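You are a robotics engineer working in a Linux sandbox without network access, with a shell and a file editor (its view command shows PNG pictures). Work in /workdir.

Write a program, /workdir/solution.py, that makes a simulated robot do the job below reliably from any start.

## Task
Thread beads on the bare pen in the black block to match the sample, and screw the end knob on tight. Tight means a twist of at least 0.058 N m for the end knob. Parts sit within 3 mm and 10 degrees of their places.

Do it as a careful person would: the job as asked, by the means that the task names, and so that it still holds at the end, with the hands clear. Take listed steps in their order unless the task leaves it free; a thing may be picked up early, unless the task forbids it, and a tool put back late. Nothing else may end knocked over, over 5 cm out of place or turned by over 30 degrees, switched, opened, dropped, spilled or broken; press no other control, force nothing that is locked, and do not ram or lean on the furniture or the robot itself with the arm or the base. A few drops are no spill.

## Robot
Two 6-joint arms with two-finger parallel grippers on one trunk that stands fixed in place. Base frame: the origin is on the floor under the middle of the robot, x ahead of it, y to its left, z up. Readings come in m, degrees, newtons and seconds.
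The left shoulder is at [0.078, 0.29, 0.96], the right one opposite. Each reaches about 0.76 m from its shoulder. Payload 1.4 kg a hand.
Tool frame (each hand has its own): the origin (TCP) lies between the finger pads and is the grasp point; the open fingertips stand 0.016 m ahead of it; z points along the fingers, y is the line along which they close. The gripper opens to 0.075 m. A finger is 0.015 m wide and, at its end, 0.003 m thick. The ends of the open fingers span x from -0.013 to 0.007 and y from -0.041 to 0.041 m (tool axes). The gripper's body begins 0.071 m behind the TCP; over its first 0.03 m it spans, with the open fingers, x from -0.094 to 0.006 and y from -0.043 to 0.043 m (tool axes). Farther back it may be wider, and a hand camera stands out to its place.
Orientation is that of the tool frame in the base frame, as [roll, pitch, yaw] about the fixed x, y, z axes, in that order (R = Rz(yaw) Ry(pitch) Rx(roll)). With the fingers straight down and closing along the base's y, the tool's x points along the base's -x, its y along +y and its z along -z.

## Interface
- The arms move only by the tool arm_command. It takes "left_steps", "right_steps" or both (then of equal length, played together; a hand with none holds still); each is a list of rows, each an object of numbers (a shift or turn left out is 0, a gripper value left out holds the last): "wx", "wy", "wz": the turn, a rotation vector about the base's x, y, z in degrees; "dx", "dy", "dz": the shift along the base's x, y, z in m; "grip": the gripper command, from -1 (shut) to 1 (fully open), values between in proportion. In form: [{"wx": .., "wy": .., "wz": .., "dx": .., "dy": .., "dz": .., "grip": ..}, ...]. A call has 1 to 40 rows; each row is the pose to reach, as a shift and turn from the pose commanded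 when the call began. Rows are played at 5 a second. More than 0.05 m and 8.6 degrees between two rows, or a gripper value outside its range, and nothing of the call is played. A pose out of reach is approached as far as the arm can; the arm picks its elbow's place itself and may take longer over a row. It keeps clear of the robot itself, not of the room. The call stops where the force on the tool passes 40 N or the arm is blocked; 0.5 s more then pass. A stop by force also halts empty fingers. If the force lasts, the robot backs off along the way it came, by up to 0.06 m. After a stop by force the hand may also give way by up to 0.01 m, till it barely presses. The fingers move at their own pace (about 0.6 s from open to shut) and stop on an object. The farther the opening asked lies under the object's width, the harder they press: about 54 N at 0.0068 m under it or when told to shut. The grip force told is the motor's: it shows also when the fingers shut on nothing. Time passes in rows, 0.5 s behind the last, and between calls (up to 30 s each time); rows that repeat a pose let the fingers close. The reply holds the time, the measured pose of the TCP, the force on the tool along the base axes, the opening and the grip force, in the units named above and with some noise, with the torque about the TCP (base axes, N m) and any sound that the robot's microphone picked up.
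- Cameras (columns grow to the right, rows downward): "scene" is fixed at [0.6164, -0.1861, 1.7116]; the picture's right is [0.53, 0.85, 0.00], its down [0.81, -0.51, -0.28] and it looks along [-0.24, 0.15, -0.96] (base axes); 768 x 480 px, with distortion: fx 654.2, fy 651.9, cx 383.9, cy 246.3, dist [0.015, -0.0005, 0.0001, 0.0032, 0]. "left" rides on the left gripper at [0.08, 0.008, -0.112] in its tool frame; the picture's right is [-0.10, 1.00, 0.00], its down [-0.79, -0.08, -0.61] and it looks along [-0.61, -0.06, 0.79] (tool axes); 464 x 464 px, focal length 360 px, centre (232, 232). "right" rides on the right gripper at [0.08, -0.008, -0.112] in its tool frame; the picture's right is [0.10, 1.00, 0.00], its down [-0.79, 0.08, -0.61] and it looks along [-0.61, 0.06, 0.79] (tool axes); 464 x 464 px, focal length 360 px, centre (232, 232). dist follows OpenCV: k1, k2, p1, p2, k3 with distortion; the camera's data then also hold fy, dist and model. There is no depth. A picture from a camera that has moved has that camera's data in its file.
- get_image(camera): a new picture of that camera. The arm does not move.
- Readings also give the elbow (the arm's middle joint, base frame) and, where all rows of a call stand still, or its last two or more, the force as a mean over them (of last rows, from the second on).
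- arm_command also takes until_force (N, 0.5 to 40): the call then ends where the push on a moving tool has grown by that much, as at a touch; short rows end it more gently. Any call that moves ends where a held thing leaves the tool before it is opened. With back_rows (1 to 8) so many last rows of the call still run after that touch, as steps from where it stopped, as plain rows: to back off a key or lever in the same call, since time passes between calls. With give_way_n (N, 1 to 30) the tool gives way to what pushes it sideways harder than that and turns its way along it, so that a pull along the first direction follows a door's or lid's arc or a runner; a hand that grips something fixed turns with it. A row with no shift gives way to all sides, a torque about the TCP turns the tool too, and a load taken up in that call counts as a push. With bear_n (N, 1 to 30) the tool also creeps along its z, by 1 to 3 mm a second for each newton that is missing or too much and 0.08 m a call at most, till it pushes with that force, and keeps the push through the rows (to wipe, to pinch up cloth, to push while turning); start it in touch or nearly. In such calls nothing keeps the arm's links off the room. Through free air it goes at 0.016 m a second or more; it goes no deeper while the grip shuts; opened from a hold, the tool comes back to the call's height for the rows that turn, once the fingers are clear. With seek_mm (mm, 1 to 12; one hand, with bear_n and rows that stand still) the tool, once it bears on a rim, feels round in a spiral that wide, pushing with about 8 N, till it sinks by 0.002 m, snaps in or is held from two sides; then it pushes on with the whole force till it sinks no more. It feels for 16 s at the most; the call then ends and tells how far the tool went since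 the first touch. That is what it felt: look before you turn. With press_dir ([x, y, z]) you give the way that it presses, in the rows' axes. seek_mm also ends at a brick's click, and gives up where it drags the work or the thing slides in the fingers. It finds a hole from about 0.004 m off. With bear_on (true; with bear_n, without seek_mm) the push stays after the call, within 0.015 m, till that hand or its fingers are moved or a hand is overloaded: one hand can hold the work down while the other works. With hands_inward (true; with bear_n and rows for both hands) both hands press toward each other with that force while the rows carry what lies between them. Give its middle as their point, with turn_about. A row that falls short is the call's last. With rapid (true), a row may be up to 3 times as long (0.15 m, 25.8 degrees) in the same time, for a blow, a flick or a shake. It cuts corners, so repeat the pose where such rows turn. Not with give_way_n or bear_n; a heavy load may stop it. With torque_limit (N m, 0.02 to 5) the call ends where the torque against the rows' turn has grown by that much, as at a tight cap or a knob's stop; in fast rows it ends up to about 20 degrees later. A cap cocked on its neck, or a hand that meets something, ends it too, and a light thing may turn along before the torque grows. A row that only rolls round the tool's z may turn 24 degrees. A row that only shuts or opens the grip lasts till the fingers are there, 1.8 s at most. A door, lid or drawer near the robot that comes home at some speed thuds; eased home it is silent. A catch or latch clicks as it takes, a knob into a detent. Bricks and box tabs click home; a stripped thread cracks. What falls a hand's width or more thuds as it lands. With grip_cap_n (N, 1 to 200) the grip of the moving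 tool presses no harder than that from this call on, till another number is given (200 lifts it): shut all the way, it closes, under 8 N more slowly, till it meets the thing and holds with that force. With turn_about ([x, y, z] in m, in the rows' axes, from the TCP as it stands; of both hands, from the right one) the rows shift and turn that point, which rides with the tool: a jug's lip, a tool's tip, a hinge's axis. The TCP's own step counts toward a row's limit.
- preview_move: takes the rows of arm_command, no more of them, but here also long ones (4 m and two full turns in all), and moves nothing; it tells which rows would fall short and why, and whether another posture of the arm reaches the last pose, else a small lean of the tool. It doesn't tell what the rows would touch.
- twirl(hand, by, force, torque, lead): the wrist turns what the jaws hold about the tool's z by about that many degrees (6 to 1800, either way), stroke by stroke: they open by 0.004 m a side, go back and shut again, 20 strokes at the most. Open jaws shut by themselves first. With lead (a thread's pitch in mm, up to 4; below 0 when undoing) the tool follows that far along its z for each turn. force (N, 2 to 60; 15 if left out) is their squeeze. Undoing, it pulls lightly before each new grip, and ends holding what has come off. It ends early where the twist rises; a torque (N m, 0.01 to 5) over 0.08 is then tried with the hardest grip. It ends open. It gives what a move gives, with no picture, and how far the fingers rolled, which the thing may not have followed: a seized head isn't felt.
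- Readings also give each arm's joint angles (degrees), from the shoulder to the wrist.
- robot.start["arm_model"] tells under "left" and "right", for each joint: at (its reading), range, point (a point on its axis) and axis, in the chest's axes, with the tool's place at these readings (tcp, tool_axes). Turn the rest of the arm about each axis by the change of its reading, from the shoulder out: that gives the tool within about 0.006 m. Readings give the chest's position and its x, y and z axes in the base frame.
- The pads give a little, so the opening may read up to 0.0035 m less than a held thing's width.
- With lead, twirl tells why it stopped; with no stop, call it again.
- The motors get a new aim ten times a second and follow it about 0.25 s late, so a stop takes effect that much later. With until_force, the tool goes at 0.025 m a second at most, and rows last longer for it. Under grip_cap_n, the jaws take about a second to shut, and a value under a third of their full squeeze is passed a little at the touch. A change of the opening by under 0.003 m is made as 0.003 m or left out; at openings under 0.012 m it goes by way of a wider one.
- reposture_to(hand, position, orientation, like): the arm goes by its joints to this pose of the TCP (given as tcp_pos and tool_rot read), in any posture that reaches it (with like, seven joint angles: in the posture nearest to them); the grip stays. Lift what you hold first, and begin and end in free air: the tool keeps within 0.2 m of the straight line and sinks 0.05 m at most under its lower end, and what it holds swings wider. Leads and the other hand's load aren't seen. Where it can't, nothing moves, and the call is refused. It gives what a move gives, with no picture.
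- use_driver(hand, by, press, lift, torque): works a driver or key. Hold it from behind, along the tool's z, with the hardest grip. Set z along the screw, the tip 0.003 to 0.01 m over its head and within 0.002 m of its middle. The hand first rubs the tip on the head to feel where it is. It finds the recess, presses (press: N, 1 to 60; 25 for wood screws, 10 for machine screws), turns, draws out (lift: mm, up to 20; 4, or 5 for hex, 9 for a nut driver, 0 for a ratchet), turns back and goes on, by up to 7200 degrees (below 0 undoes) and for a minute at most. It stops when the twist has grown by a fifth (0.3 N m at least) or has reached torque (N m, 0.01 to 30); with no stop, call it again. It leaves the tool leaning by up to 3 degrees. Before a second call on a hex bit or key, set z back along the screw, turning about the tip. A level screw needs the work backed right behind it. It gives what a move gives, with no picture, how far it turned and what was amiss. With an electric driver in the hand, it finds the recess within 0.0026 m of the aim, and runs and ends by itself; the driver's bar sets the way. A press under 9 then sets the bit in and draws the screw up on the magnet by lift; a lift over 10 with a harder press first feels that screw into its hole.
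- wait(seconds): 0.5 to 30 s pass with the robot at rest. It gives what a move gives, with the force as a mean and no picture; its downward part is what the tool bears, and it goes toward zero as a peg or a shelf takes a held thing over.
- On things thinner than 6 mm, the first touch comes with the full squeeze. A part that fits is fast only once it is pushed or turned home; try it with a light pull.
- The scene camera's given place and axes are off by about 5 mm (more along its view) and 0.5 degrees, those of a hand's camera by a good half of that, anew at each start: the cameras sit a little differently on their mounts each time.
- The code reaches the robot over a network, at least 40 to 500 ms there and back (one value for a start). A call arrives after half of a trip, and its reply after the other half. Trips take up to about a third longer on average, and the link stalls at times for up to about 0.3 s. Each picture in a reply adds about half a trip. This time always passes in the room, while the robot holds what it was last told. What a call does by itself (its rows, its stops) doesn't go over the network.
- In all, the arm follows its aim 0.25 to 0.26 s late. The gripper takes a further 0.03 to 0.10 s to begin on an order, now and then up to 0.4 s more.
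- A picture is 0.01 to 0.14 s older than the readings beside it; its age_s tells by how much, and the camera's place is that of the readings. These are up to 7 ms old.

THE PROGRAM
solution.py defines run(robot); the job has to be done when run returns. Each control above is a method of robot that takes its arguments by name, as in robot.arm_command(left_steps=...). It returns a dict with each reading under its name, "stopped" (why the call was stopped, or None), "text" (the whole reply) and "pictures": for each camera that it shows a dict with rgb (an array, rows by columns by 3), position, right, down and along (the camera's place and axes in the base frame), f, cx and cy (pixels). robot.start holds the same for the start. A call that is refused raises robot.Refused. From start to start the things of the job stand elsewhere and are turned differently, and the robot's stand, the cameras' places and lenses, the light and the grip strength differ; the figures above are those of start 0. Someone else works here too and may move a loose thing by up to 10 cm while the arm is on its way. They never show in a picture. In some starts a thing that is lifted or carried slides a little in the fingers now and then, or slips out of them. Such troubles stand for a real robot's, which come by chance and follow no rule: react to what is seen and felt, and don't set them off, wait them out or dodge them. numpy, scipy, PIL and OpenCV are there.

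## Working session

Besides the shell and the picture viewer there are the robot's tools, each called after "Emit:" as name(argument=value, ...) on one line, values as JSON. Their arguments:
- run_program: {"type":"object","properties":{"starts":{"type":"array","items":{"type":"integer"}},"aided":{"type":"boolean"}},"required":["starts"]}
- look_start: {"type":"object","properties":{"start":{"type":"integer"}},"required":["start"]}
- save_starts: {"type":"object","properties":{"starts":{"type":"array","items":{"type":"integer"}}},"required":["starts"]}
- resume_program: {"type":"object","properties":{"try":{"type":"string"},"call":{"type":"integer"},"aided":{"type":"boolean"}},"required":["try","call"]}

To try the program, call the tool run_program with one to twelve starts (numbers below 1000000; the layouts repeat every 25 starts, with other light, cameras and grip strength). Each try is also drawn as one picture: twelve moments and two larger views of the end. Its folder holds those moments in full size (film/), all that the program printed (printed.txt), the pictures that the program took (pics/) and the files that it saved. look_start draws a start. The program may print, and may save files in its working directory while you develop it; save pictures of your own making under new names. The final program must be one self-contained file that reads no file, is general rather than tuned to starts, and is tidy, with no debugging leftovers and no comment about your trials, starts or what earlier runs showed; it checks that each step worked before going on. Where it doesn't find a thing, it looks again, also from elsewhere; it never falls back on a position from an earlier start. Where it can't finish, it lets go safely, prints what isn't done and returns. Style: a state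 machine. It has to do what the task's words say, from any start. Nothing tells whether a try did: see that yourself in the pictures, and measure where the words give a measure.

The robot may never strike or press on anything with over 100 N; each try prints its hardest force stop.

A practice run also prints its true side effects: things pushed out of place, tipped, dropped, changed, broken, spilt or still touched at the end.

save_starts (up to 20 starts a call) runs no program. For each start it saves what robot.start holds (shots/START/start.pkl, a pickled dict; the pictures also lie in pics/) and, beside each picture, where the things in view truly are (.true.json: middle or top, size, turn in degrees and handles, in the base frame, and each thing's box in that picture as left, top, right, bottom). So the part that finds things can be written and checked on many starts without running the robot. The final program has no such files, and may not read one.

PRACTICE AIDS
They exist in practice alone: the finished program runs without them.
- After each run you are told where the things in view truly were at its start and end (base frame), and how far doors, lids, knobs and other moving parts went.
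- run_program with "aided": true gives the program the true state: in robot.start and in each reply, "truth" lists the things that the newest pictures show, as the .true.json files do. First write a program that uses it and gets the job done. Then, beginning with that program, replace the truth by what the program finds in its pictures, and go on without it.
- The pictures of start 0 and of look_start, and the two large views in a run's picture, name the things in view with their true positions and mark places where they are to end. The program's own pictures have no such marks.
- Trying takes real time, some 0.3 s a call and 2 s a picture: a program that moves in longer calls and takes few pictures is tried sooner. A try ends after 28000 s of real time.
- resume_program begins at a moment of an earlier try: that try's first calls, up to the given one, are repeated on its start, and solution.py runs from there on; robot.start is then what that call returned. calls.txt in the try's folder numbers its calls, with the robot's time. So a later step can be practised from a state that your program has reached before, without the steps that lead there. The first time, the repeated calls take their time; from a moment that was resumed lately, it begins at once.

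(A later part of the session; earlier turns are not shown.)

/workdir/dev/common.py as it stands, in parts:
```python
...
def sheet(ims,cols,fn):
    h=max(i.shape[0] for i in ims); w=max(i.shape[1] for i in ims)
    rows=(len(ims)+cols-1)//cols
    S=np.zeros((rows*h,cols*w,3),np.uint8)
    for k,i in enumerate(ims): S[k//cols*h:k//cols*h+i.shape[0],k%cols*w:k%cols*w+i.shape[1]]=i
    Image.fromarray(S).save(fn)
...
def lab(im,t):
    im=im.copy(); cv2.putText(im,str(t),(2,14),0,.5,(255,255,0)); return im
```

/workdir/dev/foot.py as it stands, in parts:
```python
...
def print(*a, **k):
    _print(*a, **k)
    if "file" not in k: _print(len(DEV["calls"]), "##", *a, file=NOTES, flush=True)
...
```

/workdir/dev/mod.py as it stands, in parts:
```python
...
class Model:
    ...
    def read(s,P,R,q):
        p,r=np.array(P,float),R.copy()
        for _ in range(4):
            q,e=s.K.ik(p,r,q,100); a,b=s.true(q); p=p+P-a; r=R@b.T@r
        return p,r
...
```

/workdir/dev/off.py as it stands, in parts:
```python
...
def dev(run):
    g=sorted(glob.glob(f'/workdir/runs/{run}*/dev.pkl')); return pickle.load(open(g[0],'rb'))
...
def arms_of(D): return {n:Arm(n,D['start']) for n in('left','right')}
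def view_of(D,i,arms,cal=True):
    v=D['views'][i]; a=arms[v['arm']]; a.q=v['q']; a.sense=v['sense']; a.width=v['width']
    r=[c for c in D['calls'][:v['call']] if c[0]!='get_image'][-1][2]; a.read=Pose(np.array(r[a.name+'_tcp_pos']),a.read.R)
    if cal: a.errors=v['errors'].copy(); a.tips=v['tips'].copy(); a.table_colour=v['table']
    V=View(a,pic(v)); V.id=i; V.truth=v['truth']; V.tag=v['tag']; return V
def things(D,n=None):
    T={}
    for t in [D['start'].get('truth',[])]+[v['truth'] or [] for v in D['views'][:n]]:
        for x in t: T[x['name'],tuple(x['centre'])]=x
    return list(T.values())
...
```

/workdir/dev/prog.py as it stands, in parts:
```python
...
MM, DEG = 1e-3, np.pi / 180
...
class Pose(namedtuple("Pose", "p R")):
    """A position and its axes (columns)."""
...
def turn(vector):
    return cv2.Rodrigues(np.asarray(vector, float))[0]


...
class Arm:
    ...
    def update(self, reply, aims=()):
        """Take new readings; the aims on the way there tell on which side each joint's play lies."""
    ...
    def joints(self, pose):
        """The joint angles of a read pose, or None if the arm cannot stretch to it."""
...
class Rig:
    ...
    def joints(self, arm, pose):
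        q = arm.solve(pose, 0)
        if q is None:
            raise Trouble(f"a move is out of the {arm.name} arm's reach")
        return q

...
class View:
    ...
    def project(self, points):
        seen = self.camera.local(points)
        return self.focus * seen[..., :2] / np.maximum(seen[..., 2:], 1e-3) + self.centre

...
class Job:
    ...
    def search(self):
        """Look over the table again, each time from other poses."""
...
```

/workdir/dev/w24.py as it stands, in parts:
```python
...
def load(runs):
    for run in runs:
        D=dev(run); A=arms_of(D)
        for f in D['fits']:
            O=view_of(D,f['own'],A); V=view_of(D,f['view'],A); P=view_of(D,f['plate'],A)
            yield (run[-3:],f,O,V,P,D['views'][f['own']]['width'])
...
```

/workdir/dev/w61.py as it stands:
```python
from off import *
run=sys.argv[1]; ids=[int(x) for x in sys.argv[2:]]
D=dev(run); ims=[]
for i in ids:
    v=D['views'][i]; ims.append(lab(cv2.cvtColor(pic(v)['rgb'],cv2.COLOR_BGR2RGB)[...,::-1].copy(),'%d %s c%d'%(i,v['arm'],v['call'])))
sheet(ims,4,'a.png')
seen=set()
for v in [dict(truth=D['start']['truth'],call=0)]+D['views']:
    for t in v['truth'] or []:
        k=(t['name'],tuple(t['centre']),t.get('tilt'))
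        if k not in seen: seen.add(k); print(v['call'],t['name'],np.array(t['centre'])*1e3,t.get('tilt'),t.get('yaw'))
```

```bash
cd /workdir && for r in 045_start260 048_start335 048_start310; do echo == $r; grep -v -E ' (part|rod|seated|miss|grip|stroke) |^[0-9]+ stroke' runs/$r/notes.txt | awk '/chose|rake/{p=1} /thread/{p=0} p||/##/' | grep -v land | head -60; done
```

```text
== 045_start260
63 ## sample: gold, purple, white, pink, teal, gold, knob
63   chose [662.   -8.5 744. ] right 9.999999999999998 45.0 24.800000000000004
66   sight 28 gold [665.1  -6.3 744. ] 1.00 0.25 [-0.8  4.6]
70     touch 0.30 740.0 [-4.0, -1.7, 2.4]
71     touch 0.91 740.2 [-13.0, -6.6, 5.0]
72   sight 29 gold [658.3 -10.7 744.2] 1.00 0.92 [ 2.5 -4.5]
97 ## the gold is on the rod
97   chose [381.8  60.2 747. ] left 0.0 45.0 37.8
101   sight 36 purple [381.7  59.6 747. ] 1.00 0.22 [-1.2  0.5]
104     touch 0.60 740.1 [-2.5, 2.5, 4.2]
105     touch 0.06 739.6 [-3.8, 2.6, 6.2]
106   sight 37 purple [379.2  62.1 746.6] 1.00 0.13 [ 0.5 -2.4]
136 ## the purple is on the rod
136   chose [483.5  32.6 745. ] left 0.0 45.0 38.00000000000001
140   sight 46 white [484.   31.5 745. ] 1.00 0.26 [-1.3  1.5]
143     touch 0.33 740.2 [-4.0, 2.1, 5.4]
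144     touch 0.02 739.7 [-5.3, 3.1, 6.7]
145   sight 47 white [481.2  33.  744.7] 0.97 0.19 [-1.2 -2. ]
164 ## the white is on the rod
164   chose [469.5 -29.4 748.5] left 0.0 45.0 42.6
168   sight 54 pink [469.8 -30.7 748.5] 1.00 0.18 [-1.7  1.5]
171     touch 0.62 740.7 [-2.2, 1.2, 2.2]
172     touch 0.05 739.8 [-4.4, 4.1, 5.6]
173   sight 55 pink [466.4 -27.9 748.3] 0.97 0.03 [-0.7 -2.5]
196 ## the pink is on the rod
196   chose [371.5 -85.7 747. ] left 0.0 45.0 37.8
200   sight 64 teal [371.4 -87.  747. ] 1.00 0.04 [-1.9  1.5]
203     touch 0.47 740.5 [-2.0, 1.9, 6.5]
204     touch 0.01 739.8 [-1.7, 2.5, 6.3]
205   sight 65 teal [368.5 -82.7 746.8] 1.00 0.29 [ 0.2 -2.9]
239 ## the teal is on the rod
239   rake right 3.069339115166039 [  19.1   83.1   40.8    3.5   68.1 -102.8]
242   sight 74 gold [733.  -46.8 744. ] 1.00 0.18 [-1.2  2.3]
246     touch 0.94 747.6 [0.1, 1.2, 2.1]
247     touch 0.67 746.6 [-8.1, -2.3, 3.7]
248     touch 0.48 745.5 [-8.8, -3.8, 3.2]
249     touch 0.68 745.4 [3.0, 0.9, 1.9]
250   raked [-39.6 -14.9   2.6]
251   chose [693.4 -61.7 744. ] right 19.999999999999996 51.0 34.800000000000004
254   sight 75 gold [700.  -56.9 744. ] 1.00 0.45 [-2.6  9.3]
258     touch 0.41 740.5 [-1.0, -0.2, 3.1]
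259     touch 0.21 740.0 [4.1, 1.1, 3.2]
260   sight 76 gold [692.3 -66.5 744. ] 0.95 0.74 [-4.2 -3.9]
293 ## the gold is on the rod
293   chose [416.9 -62.6 747.5] left 0.0 45.0 35.0
297   sight 85 knob [417.4 -64.7 747.5] 0.44 0.19 [-2.1  2.5]
300     touch 0.37 740.8 [-0.8, 0.8, 3.4]
301     touch 0.02 740.2 [-2.1, 2.1, 4.4]
302   sight 86 knob [415.9 -62.4 747.7] 0.41 0.95 [ 0.8 -1.2]
327 ## the knob is on the rod
655 ## the knob resists with 0.073 N m
679 ## the knob resists with 0.126 N m
692 ## done: the beads match the sample and the knob is tight
692 ## calls 692 views 96 real 1111 cpu 25 rss 307 (-1, -1) (-1, -1)
== 048_start335
63 ## sample: gold, purple, white, pink, teal, gold, knob
63 ## choose: no gold is in view
88 ## choose: no gold is in view
114   chose [659.3  -9.7 744. ] right 9.999999999999998 45.0 24.800000000000004
116   sight 48 gold [656.6  -8.6 744. ] 1.00 0.27 [ 6.2 -1.5]
120     touch 0.37 739.5 [5.0, 2.1, 1.6]
121     touch 0.34 738.1 [-2.7, -0.8, 3.4]
122     touch 0.46 737.4 [-7.8, -3.8, 3.9]
123     touch 0.16 736.8 [-7.6, -3.6, 3.7]
124   sight 49 gold [655.8 -11.9 740.8] 0.97 0.88 [-4.6 -4.6]
181 ## the gold is on the rod
181   chose [380.9  59.3 747. ] right 0.0 45.0 37.8
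185   sight 64 purple [381.6  59.5 747. ] 1.00 0.13 [-1.2  0.6]
188     touch 0.70 739.9 [0.6, 0.7, 1.6]
189     touch 0.07 739.0 [-3.6, -3.2, 6.1]
190   sight 65 purple [379.6  57.9 746. ] 1.00 0.48 [ 1.7 -2.1]
256 ## the purple is on the rod
256   chose [482.2  31.5 745. ] right 0.0 45.0 38.00000000000001
260   sight 82 white [474.9   4.1 745. ] 0.00 2.29 [-39.4 -39.4]
260 ## pick: the white is no longer where it was
287   chose [404.9  51.6 745. ] right 10.000000000000002 45.0 38.00000000000001
290   sight 93 white [404.7  52.4 745. ] 0.81 0.10 [1.4 0.8]
293     touch 0.69 740.0 [0.1, 0.7, -0.3]
294     touch 0.11 738.9 [-3.8, -3.7, 6.0]
295   sight 94 white [403.2  50.4 743.9] 0.95 0.52 [ 0.7 -2.4]
327 ## the white is on the rod
327   chose [468.3 -30.1 748.5] right 0.0 45.0 42.6
331   sight 103 pink [467.9 -30.2 748.5] 1.00 0.01 [ 0.5 -0.5]
335     touch 0.73 739.8 [-2.8, -1.1, 3.7]
336     touch 0.03 739.0 [-2.8, -1.8, 5.1]
337   sight 104 pink [466.7 -31.1 747.5] 1.00 0.31 [ 0.  -1.6]
352 ## the pink is on the rod
352   chose [370.7 -86.2 747. ] right 0.0 45.0 37.8
356   sight 109 teal [371.2 -85.6 747. ] 1.00 0.13 [0.5 1. ]
359     touch 0.57 741.7 [-0.4, -0.4, 1.8]
360     touch 0.22 740.3 [-1.5, -0.8, 5.1]
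361   sight 110 teal [367.8 -88.6 747.3] 0.92 0.43 [-0.7 -2.4]
412 ## the teal is on the rod
412 ## choose: no gold is in view
439   rake right 2.5127383860497567 [  19.2   82.6   39.9    6.6   68.7 -103.2]
442   sight 133 gold [732.5 -50.  744. ] 1.00 0.21 [ 0.6 -3.1]
446     touch 0.88 745.6 [-6.6, -3.0, 2.9]
447     touch 0.62 744.5 [1.0, 0.5, 1.8]
448     touch 0.45 743.6 [-0.5, 0.6, 2.7]
449     touch 0.37 742.9 [-2.8, -0.8, 3.7]
450     touch 0.35 742.7 [-2.8, -1.9, 3.0]
451   raked [-39.  -13.2   2.7]
452   chose [693.6 -63.2 744. ] right -20.0 51.0 34.800000000000004
455   sight 134 gold [697.2 -63.3 744. ] 1.00 0.22 [-1.2  4.3]
459     touch 0.38 737.8 [-7.1, -2.5, 2.3]
460     touch 0.23 737.3 [-3.0, -0.5, 3.7]
461   sight 135 gold [692.5 -64.4 741.3] 0.72 0.41 [-1.4 -2.9]
483 ## the gold is on the rod
483   chose [416.2 -60.5 747.5] right 0.0 45.0 35.0
487   sight 142 knob [415.4 -63.  747.5] 0.44 0.20 [-3.3 -3. ]
490     touch 0.47 740.0 [-1.1, 0.5, 3.5]
491     touch 0.04 739.4 [-3.2, -2.2, 4.7]
492   sight 143 knob [412.6 -66.2 746.9] 0.44 1.18 [-1.7 -2.9]
528 ## the knob is on the rod
901 ## the knob's twist is 0.017 N m
== 048_start310
65 ## sample: gold, purple, white, pink, teal, gold, knob
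65   chose [659.7  -9.3 744. ] right 0.0 45.0 34.800000000000004
68   sight 28 gold [660.   -8.8 744. ] 1.00 0.23 [0.5 0.5]
72     touch 0.47 738.8 [-1.6, -0.7, 2.6]
73     touch 0.27 738.0 [-9.7, -3.8, 4.9]
74     touch 0.06 738.6 [3.4, 2.9, 1.1]
75   sight 29 gold [656.9 -10.2 742.6] 1.00 0.88 [ 1.  -3.1]
104 ## the gold is on the rod
104   chose [380.7  59.9 747. ] right 0.0 45.0 37.8
108   sight 38 purple [380.9  60.2 747. ] 1.00 0.20 [0.  0.4]
111     touch 0.69 739.8 [-0.1, -0.7, 4.0]
112     touch 0.05 739.0 [-2.3, -2.6, 5.3]
113   sight 39 purple [379.6  58.2 746. ] 1.00 0.57 [-0.2 -2.1]
132 ## the purple is on the rod
132   chose [481.9  32.4 745. ] right 0.0 45.0 38.00000000000001
135   sight 46 white [482.   32.8 745. ] 0.83 0.36 [0.5 0.3]
138     touch 0.48 739.3 [-4.5, -1.8, 4.8]
139     touch 0.06 738.7 [-4.6, -2.1, 4.1]
140   sight 47 white [478.2  29.1 743.7] 0.97 0.41 [-0.5 -4.1]
166 ## the white is on the rod
166   chose [468.1 -29.5 748.5] right 0.0 45.0 42.6
170   sight 54 pink [468.5 -29.1 748.5] 1.00 0.06 [-0.   0.7]
173     touch 0.86 739.8 [-1.8, -1.6, 2.8]
174     touch 0.08 738.9 [-3.3, -1.8, 7.0]
175   sight 55 pink [466.2 -30.6 747.4] 0.98 0.31 [ 0.7 -2.4]
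208 ## the pink is on the rod
208   chose [370.3 -85.6 747. ] right 0.0 45.0 37.8
212   sight 66 teal [371.1 -85.2 747. ] 1.00 0.09 [-0.3  1. ]
215     touch 0.74 739.3 [-1.7, -1.4, 6.1]
216     touch 0.08 739.0 [-3.9, -3.5, 9.4]
217   sight 67 teal [368.4 -87.7 746. ] 0.94 0.42 [-0.7 -3. ]
263 ## the teal is on the rod
263   rake right 2.537782410044092 [  19.2   82.8   39.6    6.9   68.6 -103.2]
266   sight 80 gold [731.7 -46.  744. ] 1.00 0.11 [-3.5  0.4]
269     touch 0.95 746.0 [-5.9, -2.3, 3.0]
270     touch 0.62 745.1 [-8.0, -2.9, 4.2]
271     touch 0.39 744.2 [-8.8, -2.9, 4.0]
272     touch 0.37 743.8 [-6.4, -2.6, 4.2]
273   raked [-38.8 -15.2   2.8]
274   chose [692.9 -61.2 744. ] right -20.0 51.0 34.800000000000004
277   sight 81 gold [699.1 -62.2 744. ] 1.00 0.37 [-3.8  6.8]
281     touch 0.25 738.6 [2.6, 0.4, 3.0]
282     touch 0.26 738.1 [-4.4, -1.8, 3.1]
283     touch 0.09 738.2 [-6.0, -2.0, 4.2]
284   sight 82 gold [692.9 -63.1 742.2] 0.83 0.46 [-0.9 -2.9]
306 ## the gold is on the rod
306   chose [416.2 -63.8 747.5] right 0.0 45.0 35.0
310   sight 89 knob [415.3 -61.8 747.5] 0.39 0.35 [4.7 0.9]
313     touch 0.81 739.5 [-1.1, 0.2, 2.8]
314     touch 0.16 738.9 [-3.2, -2.1, 7.9]
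315   sight 90 knob [413.5 -63.  746.4] 0.44 1.13 [ 0.4 -2.1]
337 ## the knob is on the rod
512 ## the knob's twist is 0.018 N m
797 ## the knob's twist is 0.029 N m
806 ##   !! 806 stopped in row 19 (left hand): the held thing left the tool; the commanded pose is now the measured one ['stopped in row 19 (left hand): the held thing left the tool; the commanded pose is now the measured one']
806 ## screw: the left arm stopped: stopped in row 19 (left hand): the held thing left the tool; the commanded pose is now the measured one
866 ## the knob's twist is 0.029 N m
898 ## the knob's twist is 0.048 N m
927 ## the knob's twist is 0.063 N m
956 ## the knob's twist is 0.067 N m
```

```bash
cd /workdir && grep -n -B22 -A22 'fell short' runs/048_start312/notes.txt | cut -c1-260; echo ======; grep -n -B8 -A8 '!!' runs/048_start322/notes.txt | cut -c1-330
```

```text
91-153    52 part [-0.7 -0.2  1.2] [0.5 0.1 3.2] 0.95 0.81
92-153   seated 48 purple [-2.4 -0.7 -1.6] 0.86
93-153    52 rod -3.3 0.066
94-153   seated 51 purple [-2.   0.9  0.5] 0.84
95-153    51 rod 3.6 0.125
96-153   miss 1.08 [-3.5  1.  -0. ]
97-154     land [-0.7 -0.2 -0.9] [-0.6 -0.2  0. ]
98-155     land [ 0.1 -0.  -0.2] [ 0.1 -0.   0. ]
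99-157    54 part [-0.7 -0.2  1.2] [-0.2 -0.1  2.6] 0.96 0.51
100-157   seated 48 purple [-2.4 -0.7 -1.6] 0.86
101-157    54 rod -3.0 0.066
102-157   seated 53 purple [-1.9  0.9  0.6] 0.83
103-157    53 rod 3.5 0.123
104-157   miss 0.57 [-2.8  2.2  1.1]
105-158     land [-0.5  0.2 -1.2] [-0.3  0.1  0. ]
106-160    56 part [-0.7 -0.2  1.2] [-0.5 -0.2  1.5] 0.96 0.46
107-160   seated 48 purple [-2.4 -0.7 -1.6] 0.86
108-160    56 rod -3.1 0.062
109-160   seated 55 purple [-2.   0.9  0.9] 0.82
110-160    55 rod 3.4 0.126
111-160   miss 0.39 [-2.7  2.4  2.2]
112-161   sunk [ 1.7  2.9 -6.2]
113:162 ## lower: the right arm stopped: it fell short
114-166 ##   !! 166 None ['heard: thud']
115-189   chose [ 470.  -200.6  745. ] right 20.000000000000004 35.0 38.00000000000001
116-192   sight 67 white [ 469.8 -199.8  745. ] 0.81 0.16 [1.6 0.4]
117-193     land [-0.6  1.2 -1.6] [0.2 1.3 0. ]
118-194     land [ 1.  -0.5  1. ] [ 0.4 -0.6  0. ]
119-195     touch 0.48 739.5 [-1.9, 0.1, 3.5]
120-196     touch 0.03 738.9 [-4.3, 0.2, 4.5]
121-197   sight 68 white [ 477.5 -193.   743.9] 0.62 0.44 [1.5 8.3]
122-198     land [-1.1  1.  -1.6] [-0.2  1.1  0. ]
123-199     land [ 0.7 -0.1 -0.5] [ 1.  -0.1  0. ]
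124-201   thread 59.99999999999999 135.27364897263305 1.9371044296468676 0.3172711843841836
125-205     land [-0.1 -0.  -0.2] [-0.1 -0.   0. ]
126-207    71 part [-0.5 -0.2  1.4] [-0.  -0.  -0.8] 0.94 0.78
127-207   seated 69 purple [ 0.7  0.2 -0.9] 0.83
128-207    71 rod 0.7 0.071
129-207   seated 70 purple [ 0.5 -0.2  2.1] 0.78
130-207    70 rod -0.2 0.123
131-207   miss 1.89 [0.8 1.4 4.1]
132-208     land [0.6 0.8 0.7] [0.5 0.8 0. ]
133-209     land [-0.4 -0.5 -2. ] [-0.2 -0.5  0. ]
134-210     land [ 0.3 -0.5  0.8] [ 0.1 -0.5  0. ]
135-211     land [ 0.3  0.4 -0.4] [0.4 0.4 0. ]
======
133-191   miss 0.27 [-1.  -3.7  6.8]
134-192   sunk [ -1.7  -3.2 -13. ]
135-196   seated 61 pink [-2.8  0.1 -1.8] 0.89
136-196 ## the pink is on the rod
137-196   chose [ 599.4 -203.3  747. ] right 0.0 40.0 37.8
138-199   sight 62 teal [ 582.1 -223.7  747. ] 0.00 1.80 [-39.4 -39.5]
139-199 ## pick: the teal is no longer where it was
140-226   chose [ 655.8 -121.3  747. ] right 10.000000000000002 45.0 37.8
141:228 ##   !! 228 stopped in row 26 (right hand): the force on the tool passed its limit at 40 N (the readings are from after the stop); the commanded pose is now the measured one ['stopped in row 26 (right hand): the force on the tool passed its limit at 40 N (the readings are from after the stop); the commanded pose is now t
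142-228 ## pick: the right arm stopped: stopped in row 26 (right hand): the force on the tool passed its limit at 40 N (the readings are from after the stop); the commanded pose is now the measured one
143-255   chose [ 655.6 -120.9  747. ] right -29.999999999999996 45.0 37.8
144-258   sight 83 teal [ 657.3 -120.7  747. ] 1.00 0.04 [0.8 2.3]
145-259     land [-0.4 -0.9 -1.8] [ 0.1 -0.7  0. ]
146-260     land [-0.7 -0.3 -1.3] [-0.3 -0.1  0. ]
147-261     touch 0.74 739.2 [-0.9, 0.0, 2.0]
148-262     touch 0.10 738.2 [-3.4, -1.2, 3.8]
149-263   sight 84 teal [ 655.4 -120.8  745.2] 0.95 0.07 [-1.  -2.6]
```

```bash
cd /workdir && sed -n 70,92p runs/048_start312/notes.txt | cut -c1-200; cd dev; python3 w61.py 048_start312 44 45 49 50 51 52 54 56 | grep -v 'bare pen' | grep -E 'white|board|block'; python3 - <<'E'
from off import *
D=dev('048_start312')
for i in range(160,168):
    c=D['calls'][i]; r=c[2]
    print(i+1,c[0],r.get('stopped'),r.get('right_tcp_pos'),r.get('right_contact_force'),r.get('right_gripper_width'),[l for l in r['text'].split('\n') if 'reach' in l or 'heard' in l])
D=dev('048_start322')
for i in range(226,229):
    c=D['calls'][i]; r=c[2]
    print(i+1,c[0],len(c[1].get('right_steps',[])),r.get('stopped'),r.get('right_tcp_pos'),r.get('right_tool_rot'),r.get('right_contact_force'),r.get('right_joint angles'),r.get('right_gripper_width'))
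c=D['calls'][227]
for r in c[1]['right_steps']: print({k:round(v,3) for k,v in r.items()})
E
```

```text
131     touch 0.78 750.0 [-1.1, 0.6, 3.6]
132     touch 0.17 749.3 [-3.9, 1.1, 6.4]
133   sight 47 white [ 345.4 -409.2  754.3] 0.89 0.16 [ 0.2 -1.5]
134     land [-0.5 -0.7  0.9] [-1.1 -0.5  0. ]
135     land [-1.4  0.4 -1. ] [-0.7  0.1  0. ]
136     land [ 1.3 -0.1  0.1] [ 1.2 -0.   0. ]
138   thread 59.99999999999999 135.27364897263305 1.9371044296468676 0.3172711843841836
142     land [ 0.  -2.1  1.2] [-0.1 -2.1  0. ]
144    50 part [-1.1 -0.3  1.4] [-0.  -0.   2.2] 0.96 0.46
144   seated 48 purple [-2.4 -0.7 -1.6] 0.86
144    50 rod -3.0 0.053
144   seated 49 purple [-2.1  0.9  0.9] 0.82
144    49 rod 3.5 0.129
144   miss 1.87 [-2.7  2.5  1.4]
145     land [0.6 0.2 0.2] [0.6 0.2 0. ]
146     land [ 0.5  0.8 -1.4] [0.7 0.7 0. ]
147     land [-0.3 -0.2  1.2] [-0.5 -0.2  0. ]
148     land [-0.6  0.4 -0.6] [-0.5  0.3  0. ]
149     land [-0.4 -0.3 -0.2] [-0.4 -0.4  0. ]
150     land [-0.4  0.1  0.1] [-0.4  0.1  0. ]
151     land [1.2 0.1 1.1] [1.1 0.1 0. ]
153    52 part [-0.7 -0.2  1.2] [0.5 0.1 3.2] 0.95 0.81
153   seated 48 purple [-2.4 -0.7 -1.6] 0.86
0 white faceted bead [ 357. -409.  755.] 0 -130.0
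0 pin board [ 325. -353.  747.] 0 -135.0
0 pen block [ 439. -284.  764.] 0 -135.0
0 pin board [ 508. -169.  747.] 0 -135.0
141 white faceted bead [ 438. -285.  943.] 45 -38.0
143 white faceted bead [ 439. -283.  916.] 45 -38.0
152 white faceted bead [ 436. -282.  912.] 45 -38.0
156 white faceted bead [ 437. -283.  913.] 45 -38.0
159 white faceted bead [ 437. -283.  914.] 44 -38.0
170 white faceted bead [ 482. -200.  745.] 0 -53.0
170 pen block [ 440. -283.  764.] 0 -135.0
204 white faceted bead [ 437. -286.  937.] 1 -24.0
206 white faceted bead [ 439. -285.  911.] 1 -24.0
215 white faceted bead [ 440. -285.  910.] 0 -24.0
222 white faceted bead [ 441. -283.  909.] 0 -24.0
223 white faceted bead [ 441. -283.  910.] 0 -24.0
226 white faceted bead [ 440. -284.  909.] 0 -24.0
234 white faceted bead [ 440. -283.  910.] 0 -24.0
239 white faceted bead [ 440. -284.  910.] 0 -23.0
245 white faceted bead [ 438. -284.  847.] 1 -24.0
273 white faceted bead [ 438. -285.  847.] 1 -24.0
350 white faceted bead [ 437. -284.  847.] 2 -24.0
391 white faceted bead [ 439. -285.  856.] 1 -24.0
399 white faceted bead [ 440. -285.  847.] 1 -24.0
898 white faceted bead [ 442. -284.  847.] 0 -33.0
898 pen block [ 442. -283.  764.] 0 -137.0
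161 arm_command None [0.4409, -0.2877, 0.9081] [-0.9, 0.6, 2.3] 0.014 []
162 arm_command None [0.4589, -0.2771, 0.9056] [-2.4, -2.0, 16.1] 0.014 []
163 reposture_to None [0.4605, -0.2774, 0.9058] [-1.9, -0.6, 16.5] 0.014 []
164 arm_command None [0.4606, -0.2774, 0.9057] [-1.2, -1.3, 16.1] 0.014 []
165 reposture_to None [0.4616, -0.2756, 0.9089] [-1.6, -0.1, 1.0] 0.014 []
166 arm_command None [0.4608, -0.2753, 0.9086] [-2.0, 0.4, -0.8] 0.034 ['heard: thud']
167 arm_command None [0.4605, -0.2726, 0.9677] [0.4, 0.6, -3.0] 0.034 []
168 arm_command None [0.4326, -0.3637, 1.3181] [1.6, 0.2, 2.2] 0.034 []
227 arm_command 40 None [0.6004, -0.0683, 0.9893] [177.1, 41.5, -153.4] [0.4, 0.7, 0.3] [21.7, 49.2, 0.0, 39.4, 50.2, 83.8, -3.7] 0.0375
228 arm_command 29 stopped in row 26 (right hand): the force on the tool passed its limit at 40 N (the readings are from after the stop); the commanded pose is now the measured one [0.6757, -0.1169, 0.9468] [-176.3, 54.4, -150.7] [0.2, 1.2, 0.8] [15.1, 49.7, 0.0, 55.9, 20.3, 82.1, -8.3] 0.0375
229 reposture_to 0 None [0.6757, -0.1167, 0.947] [-176.3, 54.5, -150.7] [-1.5, 0.4, 0.8] [15.1, 49.7, 0.0, 55.9, 20.3, 82.1, -8.3] 0.0375
{'dx': 0.008, 'dy': -0.006, 'dz': -0.002, 'wx': 0.111, 'wy': -0.547, 'wz': -0.315, 'grip': 0.008}
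{'dx': 0.016, 'dy': -0.012, 'dz': -0.004, 'wx': 0.21, 'wy': -1.1, 'wz': -0.63, 'grip': 0.008}
{'dx': 0.024, 'dy': -0.019, 'dz': -0.006, 'wx': 0.297, 'wy': -1.658, 'wz': -0.946, 'grip': 0.008}
{'dx': 0.032, 'dy': -0.026, 'dz': -0.009, 'wx': 0.372, 'wy': -2.222, 'wz': -1.264, 'grip': 0.008}
{'dx': 0.04, 'dy': -0.033, 'dz': -0.011, 'wx': 0.434, 'wy': -2.791, 'wz': -1.582, 'grip': 0.008}
{'dx': 0.047, 'dy': -0.04, 'dz': -0.014, 'wx': 0.484, 'wy': -3.364, 'wz': -1.902, 'grip': 0.008}
{'dx': 0.054, 'dy': -0.047, 'dz': -0.016, 'wx': 0.521, 'wy': -3.943, 'wz': -2.222, 'grip': 0.008}
{'dx': 0.061, 'dy': -0.055, 'dz': -0.019, 'wx': 0.546, 'wy': -4.526, 'wz': -2.543, 'grip': 0.008}
{'dx': 0.06, 'dy': -0.055, 'dz': -0.018, 'wx': 0.554, 'wy': -4.554, 'wz': -2.543, 'grip': 0.008}
{'dx': 0.059, 'dy': -0.056, 'dz': -0.018, 'wx': 0.562, 'wy': -4.582, 'wz': -2.543, 'grip': 0.008}
{'dx': 0.059, 'dy': -0.056, 'dz': -0.023, 'wx': 0.562, 'wy': -4.581, 'wz': -2.543, 'grip': 0.008}
{'dx': 0.059, 'dy': -0.056, 'dz': -0.028, 'wx': 0.561, 'wy': -4.579, 'wz': -2.543, 'grip': 0.008}
{'dx': 0.058, 'dy': -0.056, 'dz': -0.032, 'wx': 0.561, 'wy': -4.578, 'wz': -2.543, 'grip': 0.008}
{'dx': 0.059, 'dy': -0.056, 'dz': -0.039, 'wx': 0.56, 'wy': -4.577, 'wz': -2.543, 'grip': 0.008}
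{'dx': 0.059, 'dy': -0.056, 'dz': -0.045, 'wx': 0.56, 'wy': -4.576, 'wz': -2.543, 'grip': 0.008}
{'dx': 0.058, 'dy': -0.056, 'dz': -0.052, 'wx': 0.56, 'wy': -4.576, 'wz': -2.543, 'grip': 0.008}
{'dx': 0.059, 'dy': -0.056, 'dz': -0.061, 'wx': 0.56, 'wy': -4.575, 'wz': -2.543, 'grip': 0.008}
{'dx': 0.058, 'dy': -0.056, 'dz': -0.071, 'wx': 0.56, 'wy': -4.575, 'wz': -2.543, 'grip': 0.008}
{'dx': 0.058, 'dy': -0.056, 'dz': -0.085, 'wx': 0.428, 'wy': -4.105, 'wz': -2.54, 'grip': 0.008}
{'dx': 0.057, 'dy': -0.056, 'dz': -0.1, 'wx': 0.297, 'wy': -3.636, 'wz': -2.538, 'grip': 0.008}
{'dx': 0.057, 'dy': -0.056, 'dz': -0.113, 'wx': 0.22, 'wy': -3.362, 'wz': -2.536, 'grip': 0.008}
{'dx': 0.056, 'dy': -0.056, 'dz': -0.122, 'wx': 0.22, 'wy': -3.362, 'wz': -2.536, 'grip': 0.008}
{'dx': 0.056, 'dy': -0.056, 'dz': -0.132, 'wx': 0.22, 'wy': -3.363, 'wz': -2.536, 'grip': 0.008}
{'dx': 0.056, 'dy': -0.057, 'dz': -0.141, 'wx': 0.221, 'wy': -3.363, 'wz': -2.536, 'grip': 0.008}
{'dx': 0.056, 'dy': -0.057, 'dz': -0.151, 'wx': 0.221, 'wy': -3.364, 'wz': -2.536, 'grip': 0.008}
{'dx': 0.056, 'dy': -0.057, 'dz': -0.16, 'wx': 0.221, 'wy': -3.365, 'wz': -2.536, 'grip': 0.008}
{'dx': 0.056, 'dy': -0.057, 'dz': -0.17, 'wx': 0.221, 'wy': -3.366, 'wz': -2.536, 'grip': 0.008}
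{'dx': 0.055, 'dy': -0.057, 'dz': -0.179, 'wx': 0.222, 'wy': -3.367, 'wz': -2.536, 'grip': 0.008}
{'dx': 0.055, 'dy': -0.057, 'dz': -0.179, 'wx': 0.222, 'wy': -3.367, 'wz': -2.536, 'grip': 0.008}
```

View /workdir/dev/a.png

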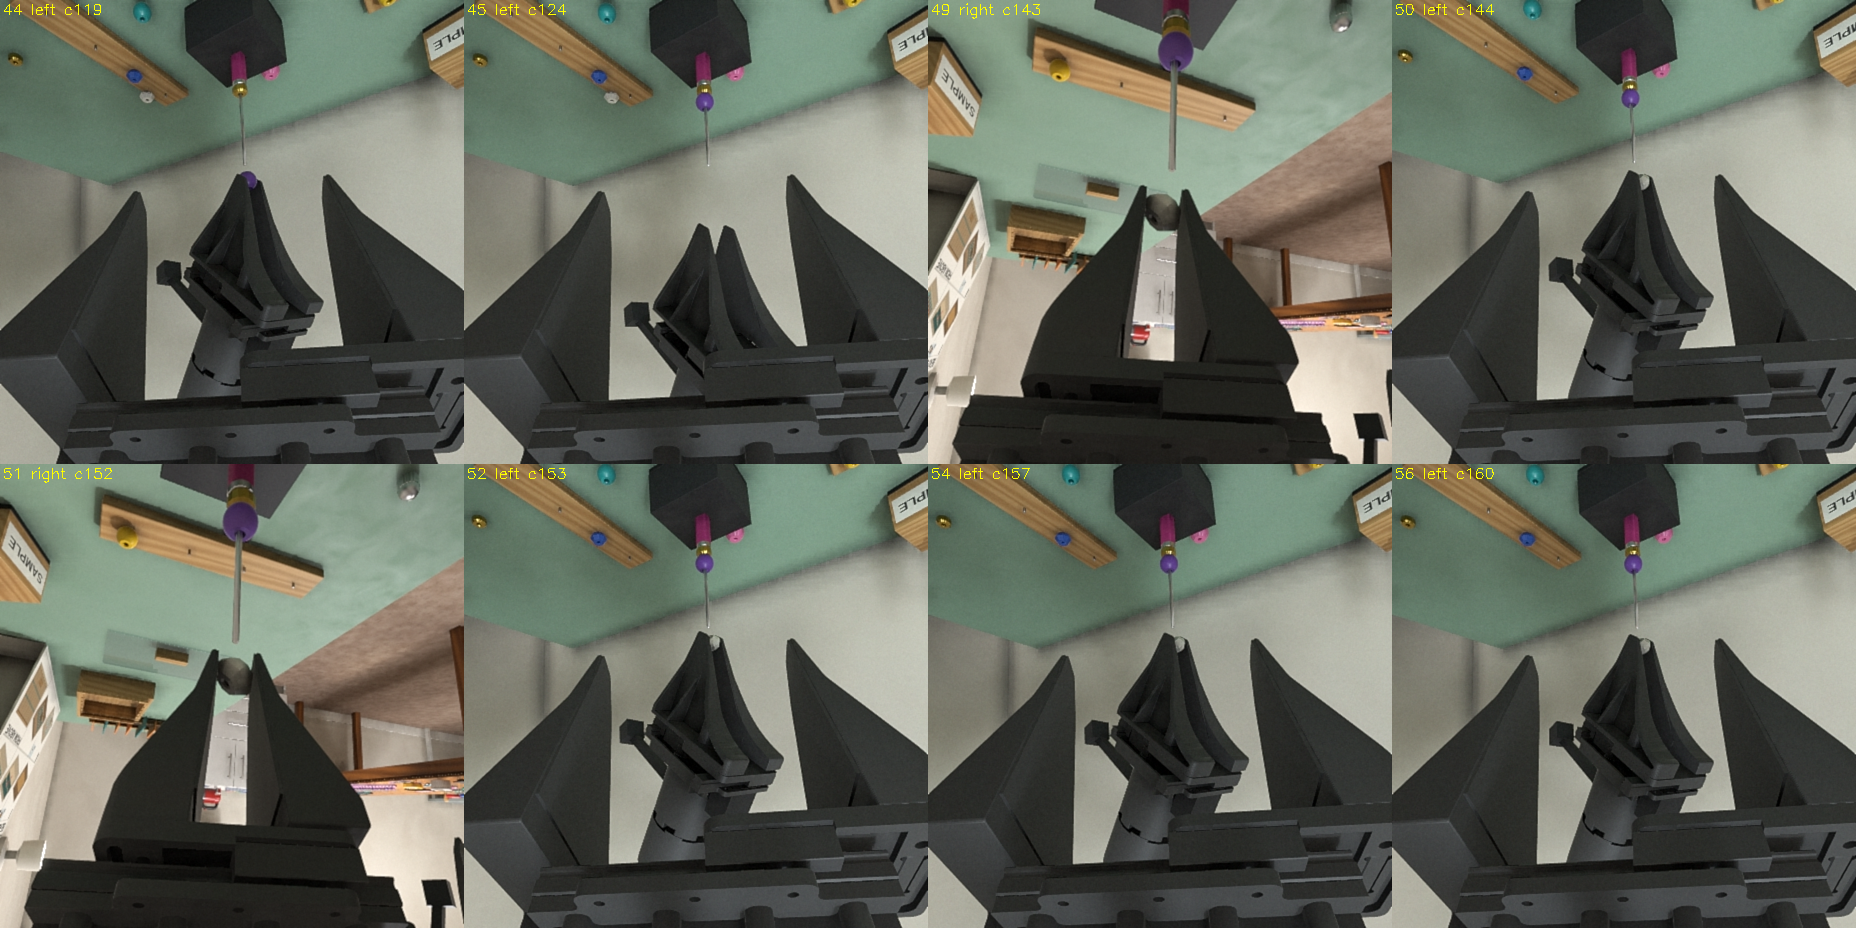

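```bash
cd /workdir/dev && ls ../runs/048_start322 ../runs/048_start322/film | head -40; grep -n -i -E 'hardest|force' ../runs/048_start322/printed.txt | cut -c1-200 | head; python3 - <<'E'
from off import *
D=dev('048_start322'); A=arms_of(D); a=A['right']
print(D['calls'][227][2]['text'][:1200])
for t in things(D):
    if t['name'] in('sample stand','pin board','pen block'): print(t['name'],t['centre'],t['size'],t['yaw'])
r=D['calls'][226][2]; a.update(r); st=a.read
for row in D['calls'][227][1]['right_steps']:
    p=Pose(st.p+[row['dx'],row['dy'],row['dz']],turn(np.radians([row['wx'],row['wy'],row['wz']]))@st.R); q=a.joints(p)
    print(p.p*1e3, None if q is None else q/DEG)
print(D['calls'][226][2]['clock'],D['calls'][227][2]['clock'])
E
cat > w66.py <<'E'
from off import *
import re,os
from collections import defaultdict
W=defaultdict(list); S=defaultdict(list)
for d in sorted(glob.glob('/workdir/runs/04[0-9]*')+glob.glob('/workdir/runs/03[5-9]*')+glob.glob('/workdir/runs/05*')):
    if not os.path.exists(d+'/dev.pkl'): continue
    D=pickle.load(open(d+'/dev.pkl','rb')); last=-9
    for f in D.get('fits',[]):
        v=D['views'][f['own']]; w=D['views'][f['view']]
        if v['call']-last>25:
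            ts=[t for t in (v['truth'] or [])+(w['truth'] or []) if f['kind'] in t['name'] and t['centre'][2]>0.903]
            if ts: W[f['kind']].append((round(v['width']*1e3,1),min(ts[0]['tilt'],180-ts[0]['tilt']),d[-12:]))
        last=v['call']
    L=open(d+'/notes.txt').read().split('\n'); kind=None
    for i,l in enumerate(L):
        m=re.search(r'sight \d+ (\w+)',l)
        if m: kind=m[1]
        m=re.search(r'sunk \[(.*?)\]',l)
        if m:
            nx=next((x for x in L[i:] if '##' in x),''); S[kind=='knob','is on the rod' in nx].append((float(m[1].split()[2]),d[-12:],kind))
for k,v in W.items():
    a=np.array([x[:2] for x in v]); print(k,len(v),np.percentile(a[:,0],[0,2,10,50,90,100]),np.percentile(a[:,1],[50,90,98]),[x for x in v if x[1]>5])
for k,v in S.items(): print(k,len(v),np.percentile([x[0] for x in v],[0,5,50,95,100]),sorted(v)[::-1][:8])
E
python3 w66.py
```

```text
../runs/048_start322:
calls.txt
dev.pkl
film
film.png
notes.txt
pics
printed.txt
solution.py

../runs/048_start322/film:
00_0s.png
01_56s.png
02_116s.png
03_206s.png
04_327s.png
05_506s.png
06_701s.png
07_914s.png
08_1126s.png
09_1393s.png
10_1725s.png
11_2099s.png
7:  !! 228 stopped in row 26 (right hand): the force on the tool passed its limit at 40 N (the readings are from after the stop); the commanded pose is now the measured one ['stopped in row 26 (right 
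8:pick: the right arm stopped: stopped in row 26 (right hand): the force on the tool passed its limit at 40 N (the readings are from after the stop); the commanded pose is now the measured one
clock: 626.2
left_tcp_pos: [0.4268, 0.3661, 1.337]
left_tool_rot: [-173.3, 75.3, -160.6]
left_contact_force: [-0.5, -0.6, 0.7]
left_ft_torque: [0.0, 0.01, 0.0]
left_gripper_width: 0.075
left_grasp_force: 0.1
left_joint angles: [-9.1, 0.2, 0.0, 44.7, 59.7, 93.2, 2.6]
left_elbow: [0.0811, 0.3029, 1.2239]
right_tcp_pos: [0.6757, -0.1169, 0.9468]
right_tool_rot: [-176.3, 54.4, -150.7]
right_contact_force: [0.2, 1.2, 0.8]
right_ft_torque: [-0.08, -0.19, -0.1]
right_gripper_width: 0.0375
right_grasp_force: 0.1
right_joint angles: [15.1, 49.7, 0.0, 55.9, 20.3, 82.1, -8.3]
right_elbow: [0.2739, -0.2421, 1.1308]
right joints allow a turn about the tool's z of: [120.0, -110.0]
chest position: [0.0001, -0.0001, 0.9599]
chest axes: [[1.0, 0.0001, 0.0001], [-0.0001, 1.0, 0.0], [-0.0001, 0.0, 1.0]]
stops so far: 1, the hardest at 40 N
stopped in row 26 (right hand): the force on the tool passed its limit at 40 N (the readings are from after the stop); the commanded pose is now the measured one
pen block [0.461, 0.01, 0.764] [0.07, 0.07, 0.048] -90.0
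pin board [0.429, -0.12, 0.747] [0.04, 0.2, 0.015] -90.0
pin board [0.429, 0.14, 0.747] [0.04, 0.2, 0.015] -90.0
sample stand [0.531, 0.244, 0.823] [0.07, 0.07, 0.167] -85.0
pen block [0.462, 0.009, 0.764] [0.07, 0.07, 0.048] -91.0
[608.71 -74.37 987.21] [20.87 50.34 38.05 49.91 83.59 -4.14]
[616.84 -80.68 985.05] [19.98 51.63 36.45 49.72 83.28 -4.64]
[624.78 -87.24 982.81] [19.09 52.91 34.87 49.52 82.97 -5.14]
[632.52 -94.03 980.5 ] [18.2  54.18 33.31 49.31 82.66 -5.63]
[ 640.05 -101.05  978.12] [17.31 55.44 31.77 49.09 82.35 -6.13]
[ 647.37 -108.29  975.68] [16.41 56.69 30.27 48.85 82.04 -6.63]
[ 654.46 -115.75  973.17] [15.52 57.91 28.82 48.59 81.73 -7.13]
[ 661.32 -123.42  970.61] [14.63 59.1  27.42 48.3  81.42 -7.63]
[ 660.25 -123.7   971.02] [14.63 58.18 29.12 47.49 81.42 -7.63]
[ 659.06 -124.01  971.37] [14.63 57.24 30.85 46.67 81.42 -7.63]
[ 659.21 -123.98  966.61] [14.63 56.51 33.37 44.89 81.42 -7.63]
[ 659.07 -124.02  961.77] [14.63 55.77 35.9  43.1  81.42 -7.63]
[ 658.66 -124.14  956.85] [14.63 55.02 38.45 41.31 81.41 -7.63]
[ 658.92 -124.08  950.52] [14.63 54.63 40.62 39.51 81.41 -7.63]
[ 658.93 -124.09  944.14] [14.63 54.25 42.8  37.72 81.41 -7.63]
[ 658.69 -124.16  937.73] [14.63 53.86 44.98 35.93 81.41 -7.63]
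[ 658.91 -124.12  928.18] [14.62 53.7  47.46 33.62 81.41 -7.63]
[ 658.73 -124.19  918.62] [14.62 53.53 49.93 31.31 81.41 -7.63]
[ 658.42 -124.28  903.92] [14.62 54.11 51.93 29.22 81.41 -7.63]
[ 657.6  -124.51  889.24] [14.62 54.69 53.93 27.12 81.4  -7.63]
[ 657.17 -124.63  876.67] [14.62 55.29 55.54 25.2  81.4  -7.64]
[ 656.86 -124.73  867.15] [14.61 55.61 57.13 23.3  81.4  -7.64]
[ 656.8  -124.76  857.6 ] [14.61 56.1  58.41 21.53 81.4  -7.64]
[ 656.5  -124.86  848.08] [14.61 56.59 59.69 19.75 81.4  -7.64]
[ 656.43 -124.89  838.53] [14.61 57.23 60.7  18.1  81.4  -7.64]
[ 656.14 -124.98  829.01] [14.61 57.86 61.72 16.44 81.4  -7.64]
[ 656.07 -125.02  819.47] [14.61 58.63 62.5  14.9  81.4  -7.64]
[ 655.79 -125.1   809.95] [14.6  59.4  63.28 13.35 81.39 -7.64]
[ 655.79 -125.1   809.95] [14.6  59.4  63.28 13.35 81.39 -7.64]
620.5 626.2
gold 86 [12.2  12.37 12.5  12.6  12.7  12.9 ] [1. 2. 3.] []
purple 15 [13.7  14.09 15.1  15.3  15.5  15.5 ] [1.   2.2  8.04] [(13.7, 10, '048_start323')]
white 17 [16.3  16.3  16.36 16.6  16.8  16.8 ] [1.   1.   1.68] []
pink 13 [20.1  20.15 20.3  20.4  20.4  20.5 ] [1. 2. 2.] []
knob 15 [12.4  12.43 12.5  12.6  12.8  12.9 ] [1.  1.6 2. ] []
teal 15 [15.   15.06 15.2  15.3  15.4  15.5 ] [1.   2.   2.72] []
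(False, True) 352 [-16.4 -14.6 -12.3 -10.5  -9.3] [(-9.3, '039_start130', 'white'), (-9.6, '035_start135', 'white'), (-9.7, '045_start260', 'gold'), (-9.7, '045_start235', 'teal'), (-9.8, '043_start146', 'pink'), (-9.8, '039_start132', 'purple'), (-9.9, '039_start133', 'purple'), (-9.9, '039_start132', 'white')]
(True, True) 56 [-6.3  -5.8  -4.6  -3.38 -3.1 ] [(-3.1, '039_start133', 'knob'), (-3.2, '048_start312', 'knob'), (-3.3, '035_start141', 'knob'), (-3.4, '048_start324', 'knob'), (-3.4, '048_start316', 'knob'), (-3.4, '043_start149', 'knob'), (-3.4, '043_start139', 'knob'), (-3.4, '035_start142', 'knob')]
(False, False) 9 [-14.1  -12.58  -2.1   -0.34   0.3 ] [(0.3, '048_start324', 'pink'), (-1.3, '043_start133', 'gold'), (-1.8, '043_start149', 'pink'), (-1.9, '045_start232', 'gold'), (-2.1, '035_start134', 'teal'), (-2.2, '043_start152', 'pink'), (-6.2, '048_start312', 'white'), (-10.3, '048_start323', 'purple')]
(True, False) 1 [-0.4 -0.4 -0.4 -0.4 -0.4] [(-0.4, '043_start152', 'knob')]
```

```bash
cd /workdir && cat build.sh; cat dev/x_resume.py; sed -n 224,231p runs/048_start322/calls.txt | cut -c1-150; cat > solution.py <<'E'
import pickle, numpy as np
from scipy.spatial.transform import Rotation as Ro
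def run(robot):
    D=pickle.load(open('/workdir/runs/048_start322/dev.pkl','rb'))
    rows=D['calls'][227][1]['right_steps']
    print(robot.start['right_joint angles'])
    base=None
    for a,b in [(0,8),(8,10),(10,14),(14,18),(18,22),(22,26),(26,29)]:
        out=[]
        for r in rows[a:b]:
            d=np.array([r['dx'],r['dy'],r['dz']]); w=Ro.from_rotvec([r['wx'],r['wy'],r['wz']],degrees=True)
            if a:
                p=rows[a-1]; d=d-[p['dx'],p['dy'],p['dz']]; w=w*Ro.from_rotvec([p['wx'],p['wy'],p['wz']],degrees=True).inv()
            out.append(dict(zip(('dx','dy','dz','wx','wy','wz'),np.r_[d,w.as_rotvec(degrees=True)].tolist())))
        r=robot.arm_command(right_steps=out)
        print(b,r['clock'],r['stopped'],r['right_tcp_pos'],r['right_tool_rot'],r['right_joint angles'],r['right_contact_force'],[l for l in r['text'].split('\n') if 'reach' in l])
E
```

```text
#!/bin/sh
# build.sh [final | extra files...]
cd /workdir
cat src/*.py > dev/prog.py
if [ "$1" = final ]; then cp dev/prog.py solution.py; else cat dev/prog.py "$@" dev/foot.py > solution.py; fi
python -m py_compile solution.py && wc -l dev/prog.py

import pickle, glob
def revive(robot, run, call):
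    D = pickle.load(open(glob.glob(f'/workdir/runs/{run}*/dev.pkl')[0], 'rb'))
    class R0: start = D['start']; Refused = Exception
    job = Job(R0); A = {a.name: a for a in job.arms}; V = []
    for v in D['views']:
        if 'survey' not in v['tag']: break
        a = A[v['arm']]; a.q, a.sense, a.width = v['q'], v['sense'], v['width']
        r = [c for c in D['calls'][:v['call']] if c[0] != 'get_image'][-1][2]; a.read = Pose(np.array(r[a.name + '_tcp_pos']), a.read.R)
        p = dict(v['picture']); p['rgb'] = cv2.imdecode(p['rgb'], 1); V.append(View(a, p))
    for a in job.arms:
        v = [v for v in D['views'] if v['arm'] == a.name and v['call'] <= call][-1]
        a.errors, a.tips = v['errors'], v['tips']
        a.update([c for c in D['calls'][:call] if c[0] == 'arm_command'][-1][2])
    for v in V: v.place()
    job.update_things(V); job.order = [BEADS[i] for i in (0, 1, 2, 3, 4, 0)] + [KNOB]
    job.rig.robot = robot
    for a in job.arms: job.rig.anchor(a)
    return D, job
224 601.9 s get_image
225 609.0 s arm_command
226 609.0 s get_image
227 620.5 s arm_command
228 626.2 s arm_command
229 627.0 s reposture_to
230 628.2 s arm_command
231 629.0 s reposture_to
```

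Emit:
resume_program(try="048_start322", call=227, aided=true)

```text
start 322: the program ran to its end; ended at 631 s after 7 calls; force stops 1, the hardest at 40 N; side effects: none; picture: runs/049_start322/film.png
truly, at the start (base frame, m): gold spacer bead middle [0.324, -0.051, 0.744], turned -6.0 degrees; purple round bead middle [0.335, -0.206, 0.747], turned 160.0 degrees; white faceted bead middle [0.63, -0.024, 0.745], turned -167.0 degrees; pink melon bead middle [0.448, 0.083, 0.748], turned 177.0 degrees; teal round bead middle [0.613, -0.201, 0.747], turned 67.0 degrees; gold spacer bead middle [0.323, -0.001, 0.744], turned -48.0 degrees; end knob middle [0.272, -0.188, 0.748], turned -120.0 degrees; bare pen middle [0.461, 0.01, 0.822], turned -90.0 degrees; pen block middle [0.461, 0.01, 0.764], turned -90.0 degrees; pin board middle [0.429, -0.12, 0.747], turned -90.0 degrees; blue faceted bead middle [0.455, -0.12, 0.755], turned -90.0 degrees; pin board middle [0.429, 0.14, 0.747], turned -90.0 degrees; yellow round bead middle [0.507, 0.14, 0.757], turned -90.0 degrees; sample stand middle [0.531, 0.244, 0.823], turned -85.0 degrees
truly, at the end (base frame, m): gold spacer bead middle [0.324, -0.051, 0.744], turned -6.0 degrees; purple round bead middle [0.459, 0.008, 0.835], turned 175.0 degrees; white faceted bead middle [0.459, 0.008, 0.847], turned -134.0 degrees; pink melon bead middle [0.459, 0.008, 0.86], turned -180.0 degrees; gold spacer bead middle [0.46, 0.009, 0.824], turned -40.0 degrees; bare pen middle [0.46, 0.009, 0.822], turned -90.0 degrees; pen block middle [0.461, 0.01, 0.764], turned -90.0 degrees; pin board middle [0.429, -0.12, 0.747], turned -90.0 degrees; yellow round bead middle [0.507, 0.14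, 0.757], turned -90.0 degrees; pin board middle [0.429, 0.14, 0.747], turned -90.0 degrees; sample stand middle [0.531, 0.244, 0.823], turned -85.0 degrees
[21.7, 49.2, 0.0, 39.4, 50.2, 83.8, -3.7]
8 622.8 None [0.6585, -0.1206, 0.9731] [179.1, 45.5, -154.1] [14.9, 59.3, 0.0, 26.3, 49.5, 81.3, -7.7] [4.0, 1.1, 5.4] []
10 623.7 None [0.6593, -0.1204, 0.9729] [179.3, 46.0, -153.9] [14.9, 58.1, 0.0, 29.1, 47.5, 81.3, -7.8] [4.6, 2.1, 5.0] []
14 625.1 None [0.6613, -0.1208, 0.9585] [179.8, 47.0, -153.6] [14.9, 54.7, 0.0, 39.4, 39.5, 81.4, -7.9] [4.0, 1.8, 4.1] []
18 626.5 None [0.6671, -0.1195, 0.9515] [-179.1, 49.8, -152.8] [14.9, 52.2, 0.0, 47.2, 31.4, 81.5, -8.0] [0.9, 1.1, 8.1] []
22 627.9 None [0.675, -0.1182, 0.9471] [-177.2, 53.4, -151.3] [14.9, 50.5, 0.0, 53.7, 22.8, 81.7, -8.3] [-13.0, -2.4, 13.1] []
26 629.4 stopped in row 4 (right hand): the force on the tool passed its limit at 40 N (the readings are from after the stop); the commanded pose is now the measured one [0.6756, -0.1173, 0.947] [-176.7, 54.5, -150.9] [15.0, 49.6, 0.0, 56.0, 20.2, 81.8, -8.2] [0.1, 0.5, 0.6] []
29 630.5 None [0.6766, -0.1171, 0.943] [-176.3, 55.6, -150.5] [15.0, 49.0, 0.0, 58.8, 16.9, 81.7, -8.2] [0.6, 1.8, 5.3] []
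```

```bash
cd /workdir/dev && python3 - <<'E'
from off import *
from PIL import Image
D=dev('048_start322')
ims=[cv2.resize(np.array(Image.open('/workdir/runs/048_start322/film/04_327s.png').convert('RGB')),None,fx=1,fy=1)]
print(ims[0].shape)
A=arms_of(D); P=np.array([0.69,-0.11,0.935]); out=[]
for i in range(0,26):
    V=view_of(D,i,A); u=V.project(P)
    if (u>0).all() and (u<464).all(): 
        im=V.rgb.copy(); cv2.circle(im,tuple(np.int32(u).tolist()),6,(255,0,0),2); out.append(lab(im,i))
print(len(out))
sheet([cv2.resize(ims[0],(464*ims[0].shape[1]//ims[0].shape[0],464))[:, :]]+out[:5],3,'a.png')
E
```

```text
(400, 640, 3)
22
```

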